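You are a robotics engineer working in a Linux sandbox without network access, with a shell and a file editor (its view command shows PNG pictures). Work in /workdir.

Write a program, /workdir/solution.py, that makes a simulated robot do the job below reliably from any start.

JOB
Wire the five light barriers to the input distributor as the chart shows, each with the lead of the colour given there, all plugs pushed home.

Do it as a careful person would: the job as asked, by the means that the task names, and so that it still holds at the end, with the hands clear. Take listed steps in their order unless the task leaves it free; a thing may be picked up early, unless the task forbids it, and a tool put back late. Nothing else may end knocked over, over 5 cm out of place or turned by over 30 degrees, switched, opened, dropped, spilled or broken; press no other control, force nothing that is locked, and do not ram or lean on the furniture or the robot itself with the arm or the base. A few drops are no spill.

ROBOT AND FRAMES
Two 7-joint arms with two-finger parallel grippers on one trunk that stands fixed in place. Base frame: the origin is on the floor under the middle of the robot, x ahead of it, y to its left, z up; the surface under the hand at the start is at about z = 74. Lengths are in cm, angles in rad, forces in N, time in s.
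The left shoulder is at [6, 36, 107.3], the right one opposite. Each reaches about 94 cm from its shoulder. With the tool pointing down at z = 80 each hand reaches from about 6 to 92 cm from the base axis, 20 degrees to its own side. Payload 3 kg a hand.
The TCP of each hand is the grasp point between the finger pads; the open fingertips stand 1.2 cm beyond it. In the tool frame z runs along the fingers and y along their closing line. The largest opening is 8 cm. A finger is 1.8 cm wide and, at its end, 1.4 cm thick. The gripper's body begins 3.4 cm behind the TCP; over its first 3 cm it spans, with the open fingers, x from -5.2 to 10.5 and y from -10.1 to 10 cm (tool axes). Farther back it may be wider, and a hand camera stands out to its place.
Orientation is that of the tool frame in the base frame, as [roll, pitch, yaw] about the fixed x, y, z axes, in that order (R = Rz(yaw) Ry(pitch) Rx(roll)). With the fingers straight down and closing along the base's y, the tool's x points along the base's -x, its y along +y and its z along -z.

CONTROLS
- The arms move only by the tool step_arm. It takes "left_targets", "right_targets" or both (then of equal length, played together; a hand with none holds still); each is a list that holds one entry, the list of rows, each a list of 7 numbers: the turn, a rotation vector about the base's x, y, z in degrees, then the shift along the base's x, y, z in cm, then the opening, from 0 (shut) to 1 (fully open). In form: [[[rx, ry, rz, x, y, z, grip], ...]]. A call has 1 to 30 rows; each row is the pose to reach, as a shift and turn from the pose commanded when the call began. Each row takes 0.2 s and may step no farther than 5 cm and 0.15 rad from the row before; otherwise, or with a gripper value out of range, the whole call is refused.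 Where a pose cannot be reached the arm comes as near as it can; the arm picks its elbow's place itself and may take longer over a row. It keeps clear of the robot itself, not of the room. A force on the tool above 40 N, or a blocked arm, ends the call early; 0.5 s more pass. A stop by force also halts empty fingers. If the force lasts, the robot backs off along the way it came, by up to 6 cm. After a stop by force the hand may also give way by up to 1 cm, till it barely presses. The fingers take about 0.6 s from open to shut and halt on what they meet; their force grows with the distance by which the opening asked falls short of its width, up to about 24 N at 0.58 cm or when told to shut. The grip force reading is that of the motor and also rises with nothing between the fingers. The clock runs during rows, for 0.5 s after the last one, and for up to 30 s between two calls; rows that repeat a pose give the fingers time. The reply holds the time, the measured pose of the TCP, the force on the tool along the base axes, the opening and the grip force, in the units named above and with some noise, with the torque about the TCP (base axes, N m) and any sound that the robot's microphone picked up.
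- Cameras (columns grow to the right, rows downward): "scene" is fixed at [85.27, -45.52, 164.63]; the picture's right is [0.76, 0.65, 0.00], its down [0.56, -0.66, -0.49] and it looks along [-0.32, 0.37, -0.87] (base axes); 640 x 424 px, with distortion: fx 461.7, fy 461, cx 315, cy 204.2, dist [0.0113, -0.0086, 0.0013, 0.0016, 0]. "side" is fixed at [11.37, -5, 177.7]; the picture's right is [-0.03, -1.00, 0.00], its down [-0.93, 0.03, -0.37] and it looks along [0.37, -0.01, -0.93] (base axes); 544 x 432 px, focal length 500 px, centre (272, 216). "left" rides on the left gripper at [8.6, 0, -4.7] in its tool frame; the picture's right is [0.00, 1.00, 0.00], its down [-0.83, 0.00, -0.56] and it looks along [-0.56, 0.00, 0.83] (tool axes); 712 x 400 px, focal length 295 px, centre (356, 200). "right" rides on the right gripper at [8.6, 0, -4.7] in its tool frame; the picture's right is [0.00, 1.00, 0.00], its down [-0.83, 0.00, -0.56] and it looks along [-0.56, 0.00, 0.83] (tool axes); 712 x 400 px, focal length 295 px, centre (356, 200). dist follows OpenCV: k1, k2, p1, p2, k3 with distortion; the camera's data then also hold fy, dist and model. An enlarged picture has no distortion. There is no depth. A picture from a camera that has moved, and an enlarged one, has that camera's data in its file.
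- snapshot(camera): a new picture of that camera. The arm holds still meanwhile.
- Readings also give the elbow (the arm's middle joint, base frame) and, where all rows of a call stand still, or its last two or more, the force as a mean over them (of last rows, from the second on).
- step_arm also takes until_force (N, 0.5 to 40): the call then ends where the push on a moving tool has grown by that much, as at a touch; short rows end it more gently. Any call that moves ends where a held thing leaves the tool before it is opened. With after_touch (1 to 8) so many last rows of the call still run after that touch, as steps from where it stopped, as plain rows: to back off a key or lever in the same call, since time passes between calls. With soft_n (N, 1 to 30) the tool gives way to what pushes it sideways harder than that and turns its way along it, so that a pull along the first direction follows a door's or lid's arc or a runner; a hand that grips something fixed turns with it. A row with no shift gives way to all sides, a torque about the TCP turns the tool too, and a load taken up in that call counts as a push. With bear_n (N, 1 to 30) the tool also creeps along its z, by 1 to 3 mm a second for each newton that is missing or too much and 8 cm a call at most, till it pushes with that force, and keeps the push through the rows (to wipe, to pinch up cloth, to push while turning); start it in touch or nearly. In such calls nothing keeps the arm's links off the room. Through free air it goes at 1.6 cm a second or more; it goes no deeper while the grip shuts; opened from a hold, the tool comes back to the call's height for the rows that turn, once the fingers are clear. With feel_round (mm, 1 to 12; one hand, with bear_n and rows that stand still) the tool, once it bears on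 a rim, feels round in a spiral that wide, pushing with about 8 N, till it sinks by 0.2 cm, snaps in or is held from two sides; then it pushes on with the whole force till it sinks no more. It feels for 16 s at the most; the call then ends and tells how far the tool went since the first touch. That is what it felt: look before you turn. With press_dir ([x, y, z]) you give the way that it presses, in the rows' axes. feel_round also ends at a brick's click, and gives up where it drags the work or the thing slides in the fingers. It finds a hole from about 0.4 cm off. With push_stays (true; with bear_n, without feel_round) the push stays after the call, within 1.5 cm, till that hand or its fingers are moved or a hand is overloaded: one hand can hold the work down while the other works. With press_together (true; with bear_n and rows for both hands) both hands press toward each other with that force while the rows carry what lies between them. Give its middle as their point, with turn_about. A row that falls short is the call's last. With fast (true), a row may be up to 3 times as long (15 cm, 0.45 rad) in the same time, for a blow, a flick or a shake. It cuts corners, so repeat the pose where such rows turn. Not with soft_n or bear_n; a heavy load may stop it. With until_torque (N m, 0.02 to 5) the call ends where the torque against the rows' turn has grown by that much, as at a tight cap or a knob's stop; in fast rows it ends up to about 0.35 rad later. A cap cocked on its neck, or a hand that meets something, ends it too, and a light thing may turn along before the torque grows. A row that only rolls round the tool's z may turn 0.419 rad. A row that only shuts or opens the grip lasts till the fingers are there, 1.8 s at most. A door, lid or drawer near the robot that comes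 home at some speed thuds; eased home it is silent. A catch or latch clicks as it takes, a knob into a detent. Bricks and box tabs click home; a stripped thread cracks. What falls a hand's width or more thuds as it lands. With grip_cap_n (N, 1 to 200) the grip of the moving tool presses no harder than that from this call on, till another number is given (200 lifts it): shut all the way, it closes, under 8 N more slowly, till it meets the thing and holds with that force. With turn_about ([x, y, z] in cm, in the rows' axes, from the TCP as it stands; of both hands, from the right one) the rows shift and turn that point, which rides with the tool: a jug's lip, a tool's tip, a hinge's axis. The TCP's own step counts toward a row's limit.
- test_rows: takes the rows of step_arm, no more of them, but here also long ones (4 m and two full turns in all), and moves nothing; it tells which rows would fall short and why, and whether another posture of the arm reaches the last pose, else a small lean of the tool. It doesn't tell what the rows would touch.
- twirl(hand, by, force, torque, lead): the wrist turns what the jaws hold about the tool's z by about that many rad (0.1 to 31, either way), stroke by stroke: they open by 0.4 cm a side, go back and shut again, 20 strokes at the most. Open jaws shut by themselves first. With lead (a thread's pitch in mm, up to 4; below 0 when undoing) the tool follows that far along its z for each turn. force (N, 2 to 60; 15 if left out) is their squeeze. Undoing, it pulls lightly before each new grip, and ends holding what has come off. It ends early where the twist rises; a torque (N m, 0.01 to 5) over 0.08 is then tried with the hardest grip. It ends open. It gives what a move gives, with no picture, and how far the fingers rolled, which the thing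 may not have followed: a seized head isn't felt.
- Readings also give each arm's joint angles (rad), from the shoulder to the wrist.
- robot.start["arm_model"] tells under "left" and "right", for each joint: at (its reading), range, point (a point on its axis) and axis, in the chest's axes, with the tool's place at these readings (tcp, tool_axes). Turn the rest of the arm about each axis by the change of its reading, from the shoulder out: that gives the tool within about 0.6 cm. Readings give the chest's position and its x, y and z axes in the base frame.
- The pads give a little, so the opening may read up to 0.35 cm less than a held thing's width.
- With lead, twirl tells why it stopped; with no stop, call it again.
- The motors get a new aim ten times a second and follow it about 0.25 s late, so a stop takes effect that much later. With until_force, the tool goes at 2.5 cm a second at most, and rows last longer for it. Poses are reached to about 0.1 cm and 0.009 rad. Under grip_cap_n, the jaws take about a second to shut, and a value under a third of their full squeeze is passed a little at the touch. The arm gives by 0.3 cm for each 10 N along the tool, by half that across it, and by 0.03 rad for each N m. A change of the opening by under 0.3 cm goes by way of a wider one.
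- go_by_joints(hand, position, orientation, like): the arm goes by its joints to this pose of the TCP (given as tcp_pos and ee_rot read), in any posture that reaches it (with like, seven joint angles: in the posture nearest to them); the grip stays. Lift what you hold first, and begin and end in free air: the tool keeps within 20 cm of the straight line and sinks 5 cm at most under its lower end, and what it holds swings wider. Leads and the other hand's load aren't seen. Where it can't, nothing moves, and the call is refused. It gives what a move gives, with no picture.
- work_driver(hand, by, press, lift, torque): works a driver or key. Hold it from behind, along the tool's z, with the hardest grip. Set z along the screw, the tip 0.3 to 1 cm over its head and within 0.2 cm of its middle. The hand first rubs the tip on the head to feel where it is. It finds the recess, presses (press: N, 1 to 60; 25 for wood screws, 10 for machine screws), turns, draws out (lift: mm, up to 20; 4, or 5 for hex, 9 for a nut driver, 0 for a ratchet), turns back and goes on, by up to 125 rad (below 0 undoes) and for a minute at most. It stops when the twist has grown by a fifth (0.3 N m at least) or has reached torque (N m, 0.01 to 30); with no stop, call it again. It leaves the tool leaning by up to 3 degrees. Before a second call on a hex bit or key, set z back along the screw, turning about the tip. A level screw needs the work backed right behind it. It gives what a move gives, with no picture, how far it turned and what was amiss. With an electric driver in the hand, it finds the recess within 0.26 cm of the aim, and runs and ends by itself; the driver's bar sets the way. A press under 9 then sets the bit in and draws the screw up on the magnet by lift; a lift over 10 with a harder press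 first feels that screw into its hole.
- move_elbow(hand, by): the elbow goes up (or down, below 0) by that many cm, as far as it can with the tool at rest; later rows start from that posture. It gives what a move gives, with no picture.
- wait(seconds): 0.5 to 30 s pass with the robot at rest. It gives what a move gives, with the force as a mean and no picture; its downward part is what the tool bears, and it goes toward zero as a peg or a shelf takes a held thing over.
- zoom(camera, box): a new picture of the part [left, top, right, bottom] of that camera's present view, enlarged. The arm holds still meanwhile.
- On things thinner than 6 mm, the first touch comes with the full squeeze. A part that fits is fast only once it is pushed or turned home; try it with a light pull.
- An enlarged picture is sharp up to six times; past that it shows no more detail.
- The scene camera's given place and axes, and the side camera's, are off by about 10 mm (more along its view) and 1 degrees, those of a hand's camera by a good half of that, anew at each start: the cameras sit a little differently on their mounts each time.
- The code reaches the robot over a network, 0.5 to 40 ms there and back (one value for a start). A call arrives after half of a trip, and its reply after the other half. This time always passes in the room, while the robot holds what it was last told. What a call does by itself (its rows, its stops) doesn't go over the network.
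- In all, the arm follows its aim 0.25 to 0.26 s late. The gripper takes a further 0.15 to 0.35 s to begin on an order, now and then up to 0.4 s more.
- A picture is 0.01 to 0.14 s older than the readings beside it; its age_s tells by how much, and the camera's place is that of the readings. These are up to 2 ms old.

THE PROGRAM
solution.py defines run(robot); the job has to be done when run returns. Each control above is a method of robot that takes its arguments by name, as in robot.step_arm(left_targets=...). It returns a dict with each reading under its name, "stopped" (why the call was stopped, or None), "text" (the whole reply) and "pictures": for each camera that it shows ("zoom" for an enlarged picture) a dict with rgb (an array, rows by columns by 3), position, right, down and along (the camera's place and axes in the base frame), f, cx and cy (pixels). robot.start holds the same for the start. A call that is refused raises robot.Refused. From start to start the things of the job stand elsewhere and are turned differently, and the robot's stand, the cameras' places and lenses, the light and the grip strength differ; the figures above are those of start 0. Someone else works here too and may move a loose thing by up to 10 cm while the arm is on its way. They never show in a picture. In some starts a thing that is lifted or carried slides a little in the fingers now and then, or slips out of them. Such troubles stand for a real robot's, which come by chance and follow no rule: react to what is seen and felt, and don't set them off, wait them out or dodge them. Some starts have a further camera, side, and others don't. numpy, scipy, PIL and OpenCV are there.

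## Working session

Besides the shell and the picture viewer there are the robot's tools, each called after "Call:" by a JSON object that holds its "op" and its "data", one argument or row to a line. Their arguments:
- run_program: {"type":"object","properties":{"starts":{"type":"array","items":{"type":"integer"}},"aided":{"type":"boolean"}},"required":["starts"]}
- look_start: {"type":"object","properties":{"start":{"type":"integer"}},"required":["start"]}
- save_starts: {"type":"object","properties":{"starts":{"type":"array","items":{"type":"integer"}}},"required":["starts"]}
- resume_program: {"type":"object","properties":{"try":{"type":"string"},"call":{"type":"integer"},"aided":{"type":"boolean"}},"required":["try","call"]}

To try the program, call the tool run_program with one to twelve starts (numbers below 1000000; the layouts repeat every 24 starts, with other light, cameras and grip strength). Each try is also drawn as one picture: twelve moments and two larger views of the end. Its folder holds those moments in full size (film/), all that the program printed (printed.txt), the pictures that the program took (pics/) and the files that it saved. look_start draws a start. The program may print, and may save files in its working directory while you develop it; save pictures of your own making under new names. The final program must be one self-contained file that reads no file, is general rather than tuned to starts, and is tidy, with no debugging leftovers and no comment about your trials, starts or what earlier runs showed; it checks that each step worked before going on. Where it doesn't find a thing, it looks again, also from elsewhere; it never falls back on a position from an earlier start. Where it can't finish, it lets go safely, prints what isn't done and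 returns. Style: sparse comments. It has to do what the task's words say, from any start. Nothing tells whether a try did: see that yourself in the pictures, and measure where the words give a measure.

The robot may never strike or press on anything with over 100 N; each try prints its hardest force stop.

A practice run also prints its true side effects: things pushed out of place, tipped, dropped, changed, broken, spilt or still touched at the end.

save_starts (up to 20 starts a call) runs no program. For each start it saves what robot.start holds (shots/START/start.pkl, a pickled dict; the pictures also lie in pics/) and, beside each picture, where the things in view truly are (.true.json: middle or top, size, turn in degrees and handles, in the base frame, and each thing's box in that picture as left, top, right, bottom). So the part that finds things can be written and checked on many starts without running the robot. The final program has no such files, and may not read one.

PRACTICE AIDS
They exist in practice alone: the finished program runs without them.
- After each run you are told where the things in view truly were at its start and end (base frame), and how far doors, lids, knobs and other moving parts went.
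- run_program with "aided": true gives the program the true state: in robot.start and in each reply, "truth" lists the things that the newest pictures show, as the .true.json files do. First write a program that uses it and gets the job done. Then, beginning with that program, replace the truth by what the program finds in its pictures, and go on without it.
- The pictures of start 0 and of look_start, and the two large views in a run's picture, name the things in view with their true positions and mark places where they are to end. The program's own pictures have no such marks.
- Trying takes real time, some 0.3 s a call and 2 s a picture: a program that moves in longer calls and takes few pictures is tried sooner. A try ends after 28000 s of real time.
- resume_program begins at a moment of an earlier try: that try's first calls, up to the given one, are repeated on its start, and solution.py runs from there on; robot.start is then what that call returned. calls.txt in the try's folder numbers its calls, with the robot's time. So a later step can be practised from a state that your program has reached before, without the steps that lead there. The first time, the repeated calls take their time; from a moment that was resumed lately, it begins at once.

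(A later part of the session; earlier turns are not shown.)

```bash
cd /workdir; cat src/f_layout.py src/g_grasps.py
```

```text
# ---------------------------------------------------------------- layout

# A seated plug's cable may still be off the table this far from it.
ARCH_LENGTH = 16.0


def cheapest_paths(cost, start):
    """The cost of the way from a cell to each other cell of a map, and each cell's predecessor."""
    nodes = np.arange(cost.size).reshape(cost.shape)
    pairs = [(nodes[:, :-1], nodes[:, 1:], 1), (nodes[:-1], nodes[1:], 1),
             (nodes[:-1, :-1], nodes[1:, 1:], 1.41), (nodes[:-1, 1:], nodes[1:, :-1], 1.41)]
    first, second = (np.concatenate([pair[k].ravel() for pair in pairs]) for k in (0, 1))
    steps = np.concatenate([np.full(pair[0].size, pair[2] * CELL / 2) for pair in pairs])
    graph = csr_matrix((steps * (cost.flat[first] + cost.flat[second]), (first, second)), (cost.size,) * 2)
    return csgraph.dijkstra(graph, directed=False, indices=nodes[start], return_predecessors=True)


class Layout:
    """Where the loose plugs and the cables lie, each part of the bench taken from its steepest view."""

    def __init__(self, bench, views, seated):
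        self.bench, self.seated = bench, seated
        self.loose, self.unseen = [], []
        hidden = [np.concatenate([points for _, points in plug.parts(0.3)]) for plug in seated]
        evidences = [Evidence(view, bench, hidden) for view in views]
        level = bench.cells + 0.3 * UP
        slants = np.array([np.where(e.view.shows(level, 15) & (e.view.sample(level, e.valid) > 0.5), 0, 9)
                           + flat_distance(level, e.view.place) / (e.view.place[2] - TABLE)
                           + 0.01 * (e.view.place[2] - TABLE) for e in evidences])
        self.find_loose(evidences, (slants < slants.min(axis=0) + 0.1) & (bench.local(level)[..., 0] < 4))
        for evidence, plug in itertools.product(evidences, self.loose):
            for kind, points in plug.parts(0.3):
                fill_hull(evidence.shares[plug.colour], evidence.view.project(points), 0)
                if kind != BODY:
                    fill_hull(evidence.shares['black'], evidence.view.project(points), 0)
        self.cables = {colour: np.choose(slants.argmin(axis=0), [e.view.sample(level, e.shares[colour])
                                                                 * e.view.shows(level) for e in evidences])
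                       for colour in COLOURS}
        self.traces = {colour: self.trace(colour) for colour in COLOURS if self.ends(colour)}
        self.mend_black()
        self.any_cable = np.max(list(self.cables.values()), axis=0)
        self.foreign = {colour: np.max([share for other, share in self.cables.items() if other != colour], axis=0)
                        for colour in COLOURS}
        self.room = {colour: CELL * ndimage.distance_transform_edt(self.foreign[colour] < 0.4) for colour in COLOURS}
        self.aloft = np.max([np.zeros(bench.shape)] + [self.cables[plug.colour] * (
            flat_distance(level, plug.at(PLUG_LENGTH)) < ARCH_LENGTH) for plug in seated], axis=0)

    def find_loose(self, evidences, regions):
        found = [plug for evidence, region in zip(evidences, regions) for colour in self.unfinished()
                 for plug in find_plugs(evidence, self.bench, colour, region)]
        for plug in sorted(found, key=lambda plug: -plug.quality):
            if (plug.quality > 0.42 and len(self.ends(plug.colour)) < 2
                    and all(math.dist(plug.middle, other.middle) > (3 if other.colour == plug.colour else 1.1)
                            for other in self.loose)):
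                self.loose.append(plug)

    def mend_black(self):
        """Shadows pass for black, so off its course only deep black is that cable; over noses it can't be seen."""
        course, fronts = np.zeros((2, *self.bench.shape), np.uint8)
        course[self.bench.index(self.traces.get('black', np.empty((0, 3))))] = 1
        for plug in self.loose:
            self.bench.draw(fronts, np.concatenate([points for _, points in plug.parts()[:2]]), 1)
        near = ndimage.distance_transform_edt(course == 0)
        black = self.cables['black']
        self.cables['black'] = np.maximum(black * ((black > 0.85) | (near < 2.5)), fronts * (near < 1.5))

    def unfinished(self):
        return [colour for colour in COLOURS if sum(plug.colour == colour for plug in self.seated) < 2]

    def ends(self, colour):
        return [plug for plug in self.loose + self.seated + self.unseen if plug.colour == colour]

    def missing(self):
        return [colour for colour in COLOURS if len(self.ends(colour)) < 2]

    def other_end(self, plug):
        return next((other for other in self.ends(plug.colour) if other is not plug), None)

    def trace(self, colour):
        """The cable's course from the first of its known ends to the second, or as far as it is seen."""
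        boots = [self.bench.index(plug.at(PLUG_LENGTH + 0.3)) for plug in self.ends(colour)]
        own, hidden = np.clip(1.5 * np.array([self.cables[colour], np.max(list(self.cables.values()), axis=0)]), 0, 1)
        costs, before = cheapest_paths(1 + (1 - own) * (14 - 9 * hidden), boots[0])
        if len(boots) == 2:
            path = [np.ravel_multi_index(boots[1], own.shape)]
        else:
            away = np.linalg.norm(self.bench.cells - self.bench.cells[boots[0]], axis=2)
            path = [np.argmax(3.5 * away.ravel() - costs)]
        while before[path[-1]] >= 0:
            path.append(before[path[-1]])
        return self.bench.cells.reshape(-1, 3)[path[::-1]]

    def guess_missing(self):
        """Puts a stand-in for each unseen plug where its cable would end if it ran straight on."""
        for colour in self.missing():
            course = self.traces.get(colour, [])
            if len(course) > 30:
                direction = unit(course[-1] - course[-20])
                rest = max(CABLE_LENGTH - np.linalg.norm(np.diff(course[::5], axis=0), axis=1).sum(), 1)
                self.traces[colour] = np.vstack([course, course[-1] + np.outer(np.arange(CELL, rest, CELL), direction)])
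                self.unseen.append(Plug(colour, self.traces[colour][-1] + PLUG_LENGTH * direction + PLUG_RADIUS * UP,
                                        direction))

    def lying_over(self, colour):
        """The colours of the other leads that cross on top of this one."""
        cells = self.bench.index(self.traces[colour])
        return {other for other in self.unfinished() if other != colour
                and np.clip(self.cables[other][cells] - self.cables[colour][cells] - 0.1, 0, 1).sum() > 0.5}

    def on_a_cable(self, plug):
        """Whether another lead's cable crosses the plug, so that it may not lie level."""
        axis = plug.at(np.arange(0.6, 5.2, 0.3)[:, None])
        return any(distance_to(axis, course).min() < 0.35 for colour, course in self.traces.items() if colour != plug.colour)

    def heights(self, without):
        """A map of how high the solid things stand, but for one plug."""
        heights = self.bench.heights.copy()
        for plug in self.loose + self.seated:
            if plug is not without:
                top = np.zeros_like(heights)
                for _, points in plug.parts():
                    self.bench.draw(top, points, float(points[:, 2].max() - TABLE))
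                np.maximum(heights, top, out=heights)
        return heights


# ---------------------------------------------------------------- grasps

FINGER_END, FINGER_THICKNESS, FINGER_HALF_WIDTH = 1.2, 1.4, 0.9
TANGLE_COST = 10.0
OVERREACH = 13.0
SEATING_PITCHES = (0, 4, -5, -9, -13, -16)
SHOULDERS = {hand: np.array([6.0, 36.0 * SIDE[hand], 107.3]) for hand in HANDS}
# The undersides of gripper body, bracket and camera, and a finger from its pad outward (tool axes).
BODY_POINTS = np.vstack([combinations((-2.2, -0.8, 0.8, 2.2), np.linspace(-10.4, 10.4, 19), [-3.4]),
                         combinations((-3.4, 3.4), np.linspace(-10.4, 10.4, 15), [-4.5]),
                         combinations((-5.5, -4.4, 5), (-2.2, 0, 2.2), [-4.5]),
                         combinations((6.4, 7.9, 9.4, 10.8), (-2.5, -0.8, 0.8, 2.5), [-3.3])])
FINGER_POINTS = np.vstack([combinations((-FINGER_HALF_WIDTH, 0, FINGER_HALF_WIDTH), (0, 0.7, FINGER_THICKNESS),
                                        [FINGER_END]), combinations((-1.1, 1.1), (0.5, 2.2), [-1.0])])


def arm_strain(hand, places, angles):
    """Zero for an easy pose, more as the wrist twists, infinite out of reach; also the yaw to go by."""
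    wrist = places - 21 * tool_axes(angles)[..., 2] - SHOULDERS[hand]
    bearing = yaw_of(wrist)
    twist = wrap(SIDE[hand] * (angles[..., 0] - bearing) + 45) - 45
    within = (np.linalg.norm(wrist, axis=-1) < 79.2) & (twist < 124) & (twist > -195)
    strain = 0.06 * beyond(twist, 110) + 0.02 * beyond(-twist, 90)
    return np.where(within, strain, np.inf), bearing + SIDE[hand] * twist


def clearances(bench, heights, places, angles, openings):
    """How far the gripper's body and its fingers stay above what is under them."""
    axes = np.swapaxes(tool_axes(angles), 1, 2)
    finger = FINGER_POINTS + 0.5 * np.multiply.outer(openings, [0, 1, 0])[:, None]
    heights = cv2.dilate(heights, np.ones((3, 3), np.uint8))
    gaps = []
    for points in (BODY_POINTS[None], np.concatenate([finger, finger * [1, -1, 1]], axis=1)):
        points = places[:, None] + points @ axes
        gaps.append((points[..., 2] - TABLE - heights[bench.index(points)]).min(axis=1))
    return gaps


class Grasp:
    """How a hand takes a plug, or a piece of cable: where along it, how far off square and how deep."""

    def __init__(self, hand, plug, along, skew, pitch, roll, depth, opening, cost=0.0, on_cable=False):
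        self.hand, self.plug, self.along, self.opening = hand, plug, along, opening
        self.skew, self.pitch, self.roll, self.depth = skew, pitch, roll, depth
        self.cost, self.on_cable = cost, on_cable
        self.tangled = cost >= TANGLE_COST
        self.reversal = 180 if abs(skew) > 90 else 0
        self.refuge = None

    def pose(self, plug, skew, roll):
        angles = np.array([plug.yaw + skew, self.pitch, roll])
        place = plug.at(self.along) - self.depth * tool_axes(angles)[:, 2]
        return Pose(place, arm_strain(self.hand, place, angles)[1], self.pitch, roll)

    def taking_pose(self):
        return self.pose(self.plug, self.skew, self.roll)

    def short_of(self, pose, distance):
        """The pose from which the held plug has that far to go, nose first."""
        return pose.shifted(-distance * heading(pose.angles[0] + self.reversal))

    def seating_pose(self, socket):
        """The pose at which the plug, squared by the fingers, is home."""
        return self.pose(socket, 0, 0)


def grasp_costs(layout, heights, hand, colour, points, yaws, options, radius):
    """Costs and openings for taking a round thing at these points, with options of skew, pitch, roll and depth."""
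    skew, pitch, roll, depth = options.T
    angles = np.column_stack([yaws + skew, pitch, roll])
    axes = tool_axes(angles)
    places = points - depth[:, None] * axes[..., 2]
    slant = np.radians(np.abs(wrap(2 * skew) / 2))
    openings = 2 * radius / np.cos(slant) + 2 * FINGER_HALF_WIDTH * np.tan(slant) + 0.9
    body, fingers = clearances(layout.bench, heights, places, angles, openings)
    lengthwise = np.array([-1.05, -0.7, -0.35, 0, 0.35, 0.7, 1.05])[:, None, None] * heading(angles[:, 0])
    across = np.linspace(-1, 1, 25)[:, None] * (openings / 2 + FINGER_THICKNESS + 0.1)
    swept = layout.bench.index(points + lengthwise[:, None] + across[..., None] * heading(angles[:, 0] + 90))
    foreign = layout.foreign[colour][swept]
    beside = (layout.any_cable[swept] if radius == PLUG_RADIUS else foreign).max(axis=(0, 1))
    on_top = foreign[:, 11:14].min(axis=1).max(axis=0)
    costs = (arm_strain(hand, places, angles)[0] + 2.3 * slant + 0.04 * np.abs(pitch) + 0.06 * np.abs(roll)
             + 1.5 * beyond(0.6, body) + np.where(fingers < 0.46, 5, 0.5) * beyond(beside, 0.2)
             + TANGLE_COST * (layout.aloft[swept].max(axis=(0, 1)) > 0.35))
    own_side = SIDE[hand] * layout.bench.local(points)[:, 1] > -OVERREACH
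    return np.where(own_side & (body > 0.2) & (fingers > 0.02) & (on_top < 0.4), costs, np.inf), openings


def seating_pitches(hand, socket):
    """The pitches at which the hand reaches the socket."""
    return [pitch for pitch in SEATING_PITCHES
            if arm_strain(hand, socket.middle, np.array([socket.yaw, pitch, 0]))[0] < np.inf]


def plug_grasp(layout, hand, plug, socket=None):
    """The hand's best grasp of the plug, fit for seating it if a socket is given; None if there is none."""
    if socket:
        options = combinations((3.0, 3.35, 3.7, 4.1), (0, -10, 10, -20, 20, -32, 32), seating_pitches(hand, socket)[:4],
                               (0, -4, 4, -8, 8), (0.68, 0.82, 0.96))
    else:
        options = combinations((1.1, 1.9, 2.7, 3.5, 4.3), (0, -20, 20, -40, 40, 180, 160, -160, 140, -140),
                               (0, -12, 12, 24), (0, -6, 6), (0.68, 0.82, 0.96))
    if plug in layout.unseen or not len(options):
        return None
    costs, openings = grasp_costs(layout, layout.heights(plug), hand, plug.colour, plug.at(options[:, :1]), plug.yaw,
                                  options[:, 1:], PLUG_RADIUS)
    costs += 0.7 * np.abs(options[:, 0] - 3.7) + 0.5 * (np.abs(options[:, 1]) > 90) + 3.5 * (options[:, 4] - 0.68)
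    stations = np.arange(-0.6, 4.4, 0.1)
    crossed = stations[layout.foreign[plug.colour][layout.bench.index(plug.at(stations[:, None]))] > 0.5]
    costs += TANGLE_COST * (options[:, 0] > min(crossed, default=np.inf))
    best = costs.argmin()
    return Grasp(hand, plug, *options[best], openings[best], costs[best]) if costs[best] < np.inf else None


def cable_grasp(layout, hand, plug, spoilt):
    """The hand's best grasp of the plug's cable, away from spoilt places, and the cable's length up to it."""
    course = layout.traces[plug.colour]
    course = course if layout.ends(plug.colour)[0] is plug else course[::-1]
    course = ndimage.uniform_filter1d(course, 5, axis=0, mode='nearest') + CABLE_RADIUS * UP
    lengths = np.concatenate([[0], np.cumsum(np.linalg.norm(np.diff(course, axis=0), axis=1))])
    seen = ndimage.minimum_filter1d(layout.cables[plug.colour][layout.bench.index(course)], 9) > 0.3
    spare = 14 if layout.other_end(plug) in layout.seated else 3
    usable = (lengths > 3) & (lengths < min(lengths[-1] - 2, CABLE_LENGTH - spare))
    spots = np.nonzero(seen & usable & (layout.bench.local(course)[:, 0] > 1.6 - BENCH_DEPTH))[0][::6]
    if not len(spots):
        return None
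    options = combinations(spots, (0, -25, 25, -50, 50, 180, 155, -155, 130, -130), [0], [0], [1.03])
    spots = options[:, 0].astype(int)
    yaws = yaw_of(course[np.maximum(spots - 5, 0)] - course[np.minimum(spots + 5, len(course) - 1)])
    costs, openings = grasp_costs(layout, layout.heights(None), hand, plug.colour, course[spots], yaws,
                                  options[:, 1:], CABLE_RADIUS + 0.2)
    costs += 0.06 * np.abs(lengths[spots] - 12) + sum(1.5 * beyond(3, flat_distance(course[spots], place)) for place in spoilt)
    best = costs.argmin()
    if costs[best] == np.inf:
        return None
    piece = Plug(plug.colour, course[spots[best]], heading(yaws[best]))
    return Grasp(hand, piece, 0, *options[best, 1:], openings[best], costs[best], on_cable=True), lengths[spots[best]]
```

```bash
cd /workdir; cat src/h_plans.py; cat dev/t11.py
```

```text
# ---------------------------------------------------------------- plans

# Between the middles of a straight lead's plugs.
LEAD_SPAN = 53.3


def leash_reach(length, height):
    """How far off, along the table, a cable held at that height begins to drag its plug."""
    sag = 16.0
    return length - np.sqrt(height ** 2 + 2 * sag * height) + sag * np.arccosh(1 + height / sag)


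def crampedness(bench, points):
    """By how many cm a plug there is too near the devices for the gripper."""
    inward, leftward, _ = np.moveaxis(bench.local(points), -1, 0)
    return np.minimum(beyond(inward, -12.0), beyond(31.0, np.abs(leftward)))


def exposure(bench, points):
    """By how many cm a plug there is inside the area that plugged-in cables come to cover."""
    inward, leftward, _ = np.moveaxis(bench.local(points), -1, 0)
    return beyond(np.interp(inward, (-28, -16, -11), (12, 25, 28)), np.abs(leftward))


def taking_costs(layout, colour, points, yaws, hand):
    """How hard a plug of that colour would be for the hand to take up at these places."""
    bench = layout.bench
    inward, leftward, _ = np.moveaxis(bench.local(points), -1, 0)
    lengthwise = points + np.array([-1.5, 0, 1.7, 3.5])[:, None, None] * heading(yaws)
    room = (layout.room[colour][bench.index(lengthwise)] + np.array([0.5, 0, 0.4, 1.0])[:, None]).min(axis=0)
    costs = (crampedness(bench, points) + beyond(-inward, 24.5) + beyond(inward, -3) + beyond(np.abs(leftward), 38.0)
             + beyond(-SIDE[hand] * leftward, OVERREACH - 4)
             + (1.2 if layout.seated else 0.5) * beyond(3.2, room) + 2 * beyond(1.7, room))
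    for other in layout.loose:
        if other.colour != colour:
            costs = costs + 1.5 * beyond(4.5, flat_distance(points, other.middle))
    angles = np.column_stack([yaws, np.zeros((len(yaws), 2))])
    return costs + np.minimum(arm_strain(hand, points, angles)[0], 4)


def resting_costs(layout, colour, points, yaws, hand):
    """How bad these places are for a plug to wait until that hand seats it."""
    return taking_costs(layout, colour, points, yaws, hand) + 0.45 * exposure(layout.bench, points)


def stretch_costs(layout, colour, starts, ends):
    """How much a straight cable between these places lies on the other leads, above all on their plugs."""
    directions, lengths = unit((ends - starts) * [1, 1, 0]), flat_distance(ends, starts)[:, None]

    def along_and_aside(points):
        offsets = points - starts[:, None]
        return (offsets * directions[:, None]).sum(axis=2), np.cross(directions[:, None], offsets)[..., 2]

    costs = np.zeros(len(ends))
    for other in set(layout.traces) & set(layout.unfinished()) - {colour}:
        plugs = np.array([plug.at(2.8) for plug in layout.ends(other)])
        along, aside = along_and_aside(plugs)
        gaps = np.hypot(along - np.clip(along, 2, lengths - 2), aside)
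        costs += (0.5 * beyond(3.2, gaps) + 3 * beyond(1.7, gaps)).sum(axis=1)
        along, aside = along_and_aside(layout.traces[other][::12])
        aside = aside * (along > 0) * (along < lengths)
        crosses = (aside.min(axis=1) < 0) & (aside.max(axis=1) > 0)
        costs += crosses * (2.0 if crampedness(layout.bench, plugs).max() > 2 else 0.4)
    return costs


def laying_poses(layout, grasp, points, yaws):
    """Places and yaws of the hand that holds the plug at these points and yaws, and their costs."""
    angles = np.column_stack([yaws + grasp.reversal, np.full((len(yaws), 2), [grasp.pitch, grasp.roll])])
    places = points + (3.5 - grasp.along) * heading(yaws) - (grasp.depth + 0.1) * tool_axes(angles)[..., 2]
    strain, hand_yaws = arm_strain(grasp.hand, places, angles)
    body, fingers = clearances(layout.bench, layout.heights(grasp.plug), places, angles, np.full(len(yaws), 2.6))
    return places, hand_yaws, (np.minimum(strain, 100) + 50 * ((body < 0.5) | (fingers < 0.02))
                               + 0.004 * np.abs(hand_yaws - grasp.taking_pose().angles[0]))


def plan_laying(layout, grasp, anchor, taker):
    """The pose in which to put the held plug down so that its cable lies straight, and how bad the lead then lies."""
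    bench, colour = layout.bench, grasp.plug.colour
    points = bench.world(combinations(np.arange(-27, -2), SIDE[grasp.hand] * np.arange(-8, 40, 1.5), [PLUG_RADIUS]))
    if anchor is None:
        start = grasp.plug.at(LEAD_SPAN - 10)
    else:
        start = anchor.at(PLUG_LENGTH + 10) if anchor in layout.seated else anchor.middle
    away, distance = unit((points - start) * [1, 1, 0]), flat_distance(points, start)
    turns, starts = yaw_of(away), np.broadcast_to(start, points.shape)
    places, yaws, costs = laying_poses(layout, grasp, points, turns)
    if anchor in layout.seated:
        costs += 0.06 * beyond(38, distance) + 10 * beyond(distance, 38)
    elif anchor is not None:
        starts = points - np.minimum(distance, LEAD_SPAN)[:, None] * away
        costs += 0.25 * beyond(LEAD_SPAN, distance) + resting_costs(layout, colour, starts, turns + 180, other_hand(taker))
    costs += resting_costs(layout, colour, points, turns, taker) + stretch_costs(layout, colour, starts, points)
    best = (costs + 0.03 * flat_distance(points, grasp.plug.middle)).argmin()
    return Pose(places[best], yaws[best], grasp.pitch, grasp.roll), costs[best]


def plan_spreading(layout, grasps):
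    """The poses in which both hands put a lead down straight."""
    bench, colour = layout.bench, grasps[0].plug.colour
    left, right, centre = combinations(np.arange(-26, -2), np.arange(-26, -2), np.arange(-9, 10, 1.5)).T
    half = np.sqrt(LEAD_SPAN ** 2 - (left - right) ** 2) / 2
    ends = {hand: bench.world(np.column_stack([inward, centre + SIDE[hand] * half, np.full(len(half), PLUG_RADIUS)]))
            for hand, inward in zip(HANDS, (left, right))}
    costs, choices = stretch_costs(layout, colour, *ends.values()), []
    for grasp in grasps:
        points = ends[grasp.hand]
        turns = yaw_of(points - ends[other_hand(grasp.hand)])
        places, yaws, hand_costs = laying_poses(layout, grasp, points, turns)
        costs += hand_costs + resting_costs(layout, colour, points, turns, grasp.hand)
        choices.append((places, yaws))
    best = costs.argmin()
    return [Pose(places[best], yaws[best], grasp.pitch, grasp.roll) for grasp, (places, yaws) in zip(grasps, choices)]


def plan_sliding(layout, grasp, taker):
    """The pose to which the held plug is best slid along the table, out from among the cables."""
    plug, bench = grasp.plug, layout.bench
    bearings, lengths = combinations(range(0, 360, 20), np.arange(1.5, 12, 1.5)).T
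    points = plug.middle + lengths[:, None] * heading(bearings)
    turns = np.full(len(points), plug.yaw)
    places, yaws, costs = laying_poses(layout, grasp, points, turns)
    blocked = (layout.heights(plug)[bench.index(points + 3.5 * plug.direction)] > 0) * 50
    costs = np.maximum.accumulate((costs + blocked).reshape(18, -1), axis=1).ravel()
    arches = bench.cells[layout.aloft > 0.4]
    if len(arches):
        dragged = (distance_to(points, arches[::4]) < 1.5).reshape(18, -1).cumsum(axis=1).ravel()
        costs += 0.25 * dragged * lengths
    costs += taking_costs(layout, plug.colour, points, turns, taker) + 0.15 * beyond(lengths, 5) + 0.5 * beyond(4, lengths)
    best = costs.argmin()
    return Pose(places[best], yaws[best], grasp.pitch, grasp.roll)


Tow = collections.namedtuple('Tow', 'start end plug cost')


def plan_tow(layout, grasp, plug, length, taker):
    """Two places for the hand, between which it drags the plug into the open, and where that then lies."""
    bench, hand = layout.bench, grasp.hand
    spots = combinations(np.arange(-27, -12, 1.5), SIDE[hand] * np.arange(-8, 39, 2), (4, 8, 13, 20, 28, 36))
    ends, heights = bench.world(spots), spots[:, 2]
    reach, distance = leash_reach(length, heights), flat_distance(ends, plug.middle)
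    toward = unit((plug.middle - ends) * [1, 1, 0])
    rests = ends * [1, 1, 0] + reach[:, None] * toward + plug.middle[2] * UP
    costs = (taking_costs(layout, plug.colour, rests, yaw_of(toward), taker) + 0.5 * crampedness(bench, rests + 2 * toward)
             + (0.08 if layout.lying_over(plug.colour) or layout.seated else 0.03) * heights + 0.03 * (distance - reach)
             + arm_strain(hand, ends, 0 * ends)[0])
    anchor = layout.other_end(plug)
    if anchor in layout.seated:
        costs[np.linalg.norm(ends - anchor.at(PLUG_LENGTH), axis=1) > CABLE_LENGTH - length - 1] = np.inf
    if not grasp.on_cable:
        costs[(heights < 20) | (SIDE[hand] * (spots[:, 1] - bench.local(rests)[:, 1]) < 28)] = np.inf
    costs[(distance < reach + 5) | (heights ** 2 + 32 * heights > length ** 2)] = np.inf
    best = costs.argmin()
    if costs[best] == np.inf:
        return None
    return Tow(ends[best] + (distance[best] - reach[best] + 2) * toward[best], ends[best],
               Plug(plug.colour, rests[best] + 3.5 * toward[best], toward[best]), costs[best])


def seated_course(socket, partner):
    """Roughly how a cable will lie from that socket to its other plug, which it may have to drag along."""
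    share = np.linspace(0, 1, 30)[:, None]
    start, end = socket.at(PLUG_LENGTH), partner.at(PLUG_LENGTH)
    for slack in np.arange(-30, 30):
        tail = end + beyond(-slack, 0) * unit(start - 12 * socket.direction - end)
        handle = 10 + beyond(slack, 0)
        course = ((1 - share) ** 3 * start + 3 * (1 - share) ** 2 * share * (start - handle * socket.direction)
                  + 3 * (1 - share) * share ** 2 * (tail - handle * partner.direction) + share ** 3 * tail)
        if slack > -20 and flat_distance(course[1:], course[:-1]).sum() > CABLE_LENGTH - 2:
            break
    return course


def seating_cost(layout, grasp, socket):
    """Low for a lead that lies on top and in front, high where its cable would come to lie on other plugs."""
    plug, bench, partner = grasp.plug, layout.bench, layout.other_end(grasp.plug)
    inward = bench.local(plug.middle)[0]
    cost = 16 + 0.15 * inward - 0.3 * exposure(bench, plug.middle) + 0.3 * grasp.cost
    cost -= 2 if partner in layout.seated else 2 * beyond(-inward, 26.5)
    cost += sum(1.5 if set(layout.ends(other)) & set(layout.seated) else 4 for other in layout.lying_over(plug.colour))
    course = seated_course(socket, partner or plug)
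    way = np.linspace(plug.middle, socket.at(14), 20)
    for other in layout.loose:
        if other.colour != plug.colour:
            cost += 1.6 * beyond(5, distance_to(other.at(2.5), course[:21])) + 0.4 * beyond(4, distance_to(other.middle, way))
    drag = flat_distance(course[-1], partner.at(PLUG_LENGTH)) if partner in layout.loose else 0
    if drag > 1:
        rest = course[-1] + 3 * partner.direction
        cost += 0.25 * drag + 3 * min(drag, crampedness(bench, rest))
        cost += 1.5 * beyond(3, layout.room[plug.colour][bench.index(rest)])
    return cost


class Step:
    """One trip of a hand: it seats the plug that it takes, lays or slides it to a pose, or tows the other end."""

    def __init__(self, cost, grasp, socket=None, pose=None, tow=None):
        self.cost, self.grasp, self.socket, self.pose, self.tow = cost, grasp, socket, pose, tow
        kind = 'seat' if socket else 'lay' if pose else 'pull' if grasp.on_cable else 'spread'
        self.key = (grasp.plug.colour, grasp.hand, kind)


def share_out(layout, sockets):
    """The hand that is to seat each loose plug."""
    takers = {}
    for colour in layout.unfinished():
        plugs = sorted((plug for plug in layout.ends(colour) if plug not in layout.seated),
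                       key=lambda plug: -plug.middle[1])
        hands = [hand for hand in HANDS if sockets[colour][hand] not in layout.seated]
        if len(plugs) == 1 and len(hands) == 2 and layout.bench.local(plugs[0].middle)[1] < 0:
            hands.reverse()
        takers.update(zip(plugs, hands))
    return takers


def freeing_steps(layout, plug, taker, spoilt):
    """Steps that bring a plug to where it can be taken: by itself, by the lead's other plug or by the cable."""
    partner, over = layout.other_end(plug), layout.lying_over(plug.colour)
    cost = 2 + 2 * len(over) + (0 if crampedness(layout.bench, plug.middle) > 1 else 16 if over else 4)
    grasps = [grasp for hand in HANDS if (grasp := plug_grasp(layout, hand, plug))]
    grasp = min(grasps, key=lambda grasp: grasp.cost + 3 * (grasp.hand != taker), default=None)
    if grasp and grasp.tangled:
        yield Step(cost + 0.5 * grasp.cost, grasp, pose=plan_sliding(layout, grasp, taker))
    elif grasp:
        pose, badness = plan_laying(layout, grasp, partner, taker)
        yield Step(cost + 0.5 * grasp.cost + 0.3 * badness, grasp, pose=pose)
    cost += 6 * bool(layout.seated)
    grasp = partner in layout.loose and plug_grasp(layout, other_hand(taker), partner)
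    tow = grasp and not grasp.tangled and plan_tow(layout, grasp, plug, LEAD_SPAN + 4.2 - grasp.along, taker)
    if tow:
        yield Step(cost + 1 + 0.5 * grasp.cost + 0.3 * tow.cost, grasp, tow=tow)
    for puller in HANDS:
        grasp, length = cable_grasp(layout, puller, plug, spoilt) or (None, None)
        tow = grasp and not grasp.tangled and plan_tow(layout, grasp, plug, length + PLUG_LENGTH - 3.5, taker)
        if tow:
            yield Step(cost + 5 + 0.5 * grasp.cost + 0.3 * tow.cost, grasp, tow=tow)


def tidying_steps(layout, grasp):
    """A pull at the plug that gets its lead out of the way of the cables to come, if that is worth it."""
    plug, partner = grasp.plug, layout.other_end(grasp.plug)
    now = sum(resting_costs(layout, end.colour, end.middle[None], np.array([end.yaw]), hand)[0]
              for end, hand in ((plug, grasp.hand), (partner, other_hand(grasp.hand))))
    now += stretch_costs(layout, plug.colour, partner.middle[None], plug.middle[None])[0]
    pose, badness = plan_laying(layout, grasp, partner, grasp.hand)
    gain = now - badness - 0.3 * grasp.cost
    if gain > 1.5:
        yield Step(max(4 - 0.5 * gain, 1) + 2.5 * len(layout.lying_over(plug.colour)), grasp, pose=pose)


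def possible_steps(layout, sockets, spoilt):
    """The steps that could come next; `sockets[colour][hand]` is where that hand has a plug to put."""
    takers = share_out(layout, sockets)
    grasps = {plug: plug_grasp(layout, hand, plug, sockets[plug.colour][hand]) for plug, hand in takers.items()}
    ready = [plug for plug, grasp in grasps.items() if grasp and not grasp.tangled]
    for plug, hand in takers.items():
        partner, socket = layout.other_end(plug), sockets[plug.colour][hand]
        doubtful = layout.on_a_cable(plug) or sum(flat_distance(plug.middle, place) < 3 for place in spoilt) > 1
        if plug in ready:
            cost = seating_cost(layout, grasps[plug], socket) + 8 * doubtful
            yield Step(cost + 10 * (partner in takers and partner not in ready), grasps[plug], socket)
            if partner in ready and not layout.seated:
                yield from tidying_steps(layout, grasps[plug])
        if plug not in ready or doubtful:
            yield from freeing_steps(layout, plug, hand, spoilt)
# kinematic dry run of the planner on the recorded layouts
import sys,time; sys.path.insert(0,'/workdir/dev')
from u import *
from core import *
import core
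LS=pickle.load(open('/tmp/layouts.pkl','rb'))
class Fake(Layout):
    def __init__(s,bench,leads,seated):
        s.bench,s.seated,s.unseen=bench,seated,[]
        s.loose=[p for c,(a,b,_) in leads.items() for p in (a,b) if p not in seated]
        s.cables={c:np.zeros(bench.shape,np.float32) for c in COLOURS}; s.traces={}
        for c,(a,b,course) in leads.items():
            L=np.concatenate([[0],np.cumsum(flat_distance(course[1:],course[:-1]))]); t=np.arange(0,L[-1],CELL)
            course=np.column_stack([np.interp(t,L,course[:,0]),np.interp(t,L,course[:,1]),0*t+TABLE])
            m=np.zeros(bench.shape,np.uint8); m[bench.index(course)]=1; m=cv2.dilate(m,np.ones((2,2),np.uint8))>0
            for o in COLOURS: s.cables[o][m]=float(o==c)
            s.traces[c]=course if s.ends(c)[0] is a else course[::-1]
        s.any_cable=np.max(list(s.cables.values()),axis=0)
        s.foreign={c:np.max([v for o,v in s.cables.items() if o!=c],axis=0) for c in COLOURS}
        s.room={c:CELL*ndimage.distance_transform_edt(s.foreign[c]<0.4) for c in COLOURS}
        s.aloft=np.max([np.zeros(bench.shape)]+[s.cables[p.colour]*(flat_distance(bench.cells,p.at(PLUG_LENGTH))<ARCH_LENGTH) for p in seated],axis=0)
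def held_plug(g,pose):
    d=heading(pose.angles[0]+g.reversal); m=pose.place+(g.depth+0.1)*pose.axes[:,2]; return Plug(g.plug.colour,m+g.along*d,d)
def line(a,b): return np.array([a.at(6.1),b.at(6.1)])
ims=[]
for s in map(int,sys.argv[1:]):
    L0=LS[s]; b=L0.bench; socks={c:{h:Socket(c[:3]+h[0],c,p.tip-1.25*p.direction,p.direction) for h,p in d.items()} for c,d in sockets_of(b).items()}
    order=sorted(COLOURS,key=lambda c:-len(L0.lying_over(c))+sum(c in L0.lying_over(o) for o in COLOURS))
    leads={c:(*L0.ends(c),L0.traces[c]) for c in order}; seated=[]; att=collections.Counter(); log=[]; shown=False
    ims.append(draw_layout(L0)); t=time.time()
    for n in range(22):
        L=Fake(b,leads,seated)
        if len(seated)==10: break
        S=list(possible_steps(L,socks,[]))
        if not S: log.append('NONE'); break
        st=min(S,key=lambda x:x.cost+3*att[x.key]); att[st.key]+=1; g=st.grasp; c=g.plug.colour
        if st.socket and not shown: shown=True; im=draw_layout(L); cv2.putText(im,str(s),(5,20),0,0.7,(0,0,0),2); ims.append(im)
        o=L.other_end(g.plug)
        if st.socket:
            log.append('%s%.0f'%(st.socket.name,st.cost)); course=seated_course(st.socket,o); seated=seated+[st.socket]
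            if o not in seated: o=Plug(c,course[-1]*[1,1,0]+[0,0,o.tip[2]]+6.1*o.direction,o.direction)
            leads.pop(c); leads[c]=(st.socket,o,course)
        elif st.pose:
            p=held_plug(g,st.pose); log.append('\n   '+describe(L,st)+'\n')
            if o not in seated and flat_distance(p.middle,o.middle)>LEAD_SPAN: o=Plug(c,p.middle-(LEAD_SPAN+3.5)*p.direction,-p.direction)
            leads[c]=(p,o,line(p,o))
        elif g.on_cable: log.append('\n   '+describe(L,st)+'\n'); break
        else:
            g2=Grasp(other_hand(g.hand),st.tow.plug,3.5,0,0,0,0.68,2.4)
            P=plan_spreading(L,[g,g2]); p,o=held_plug(g,P[0]),held_plug(g2,P[1]); log.append('\n   '+describe(L,st)+' => %s %s\n'%(b.local(p.middle)[:2].round(),b.local(o.middle)[:2].round()))
            leads.pop(c); leads[c]=(p,o,line(p,o))
    if not shown: ims.append(draw_layout(L))
    print('START',s,'%.0fs'%(time.time()-t),' '.join(log).replace('\n \n','\n'),flush=True)
montage([cv2.resize(i,None,fx=0.75,fy=0.75,interpolation=cv2.INTER_AREA) for i in ims],4,'/workdir/view/m.png')
```

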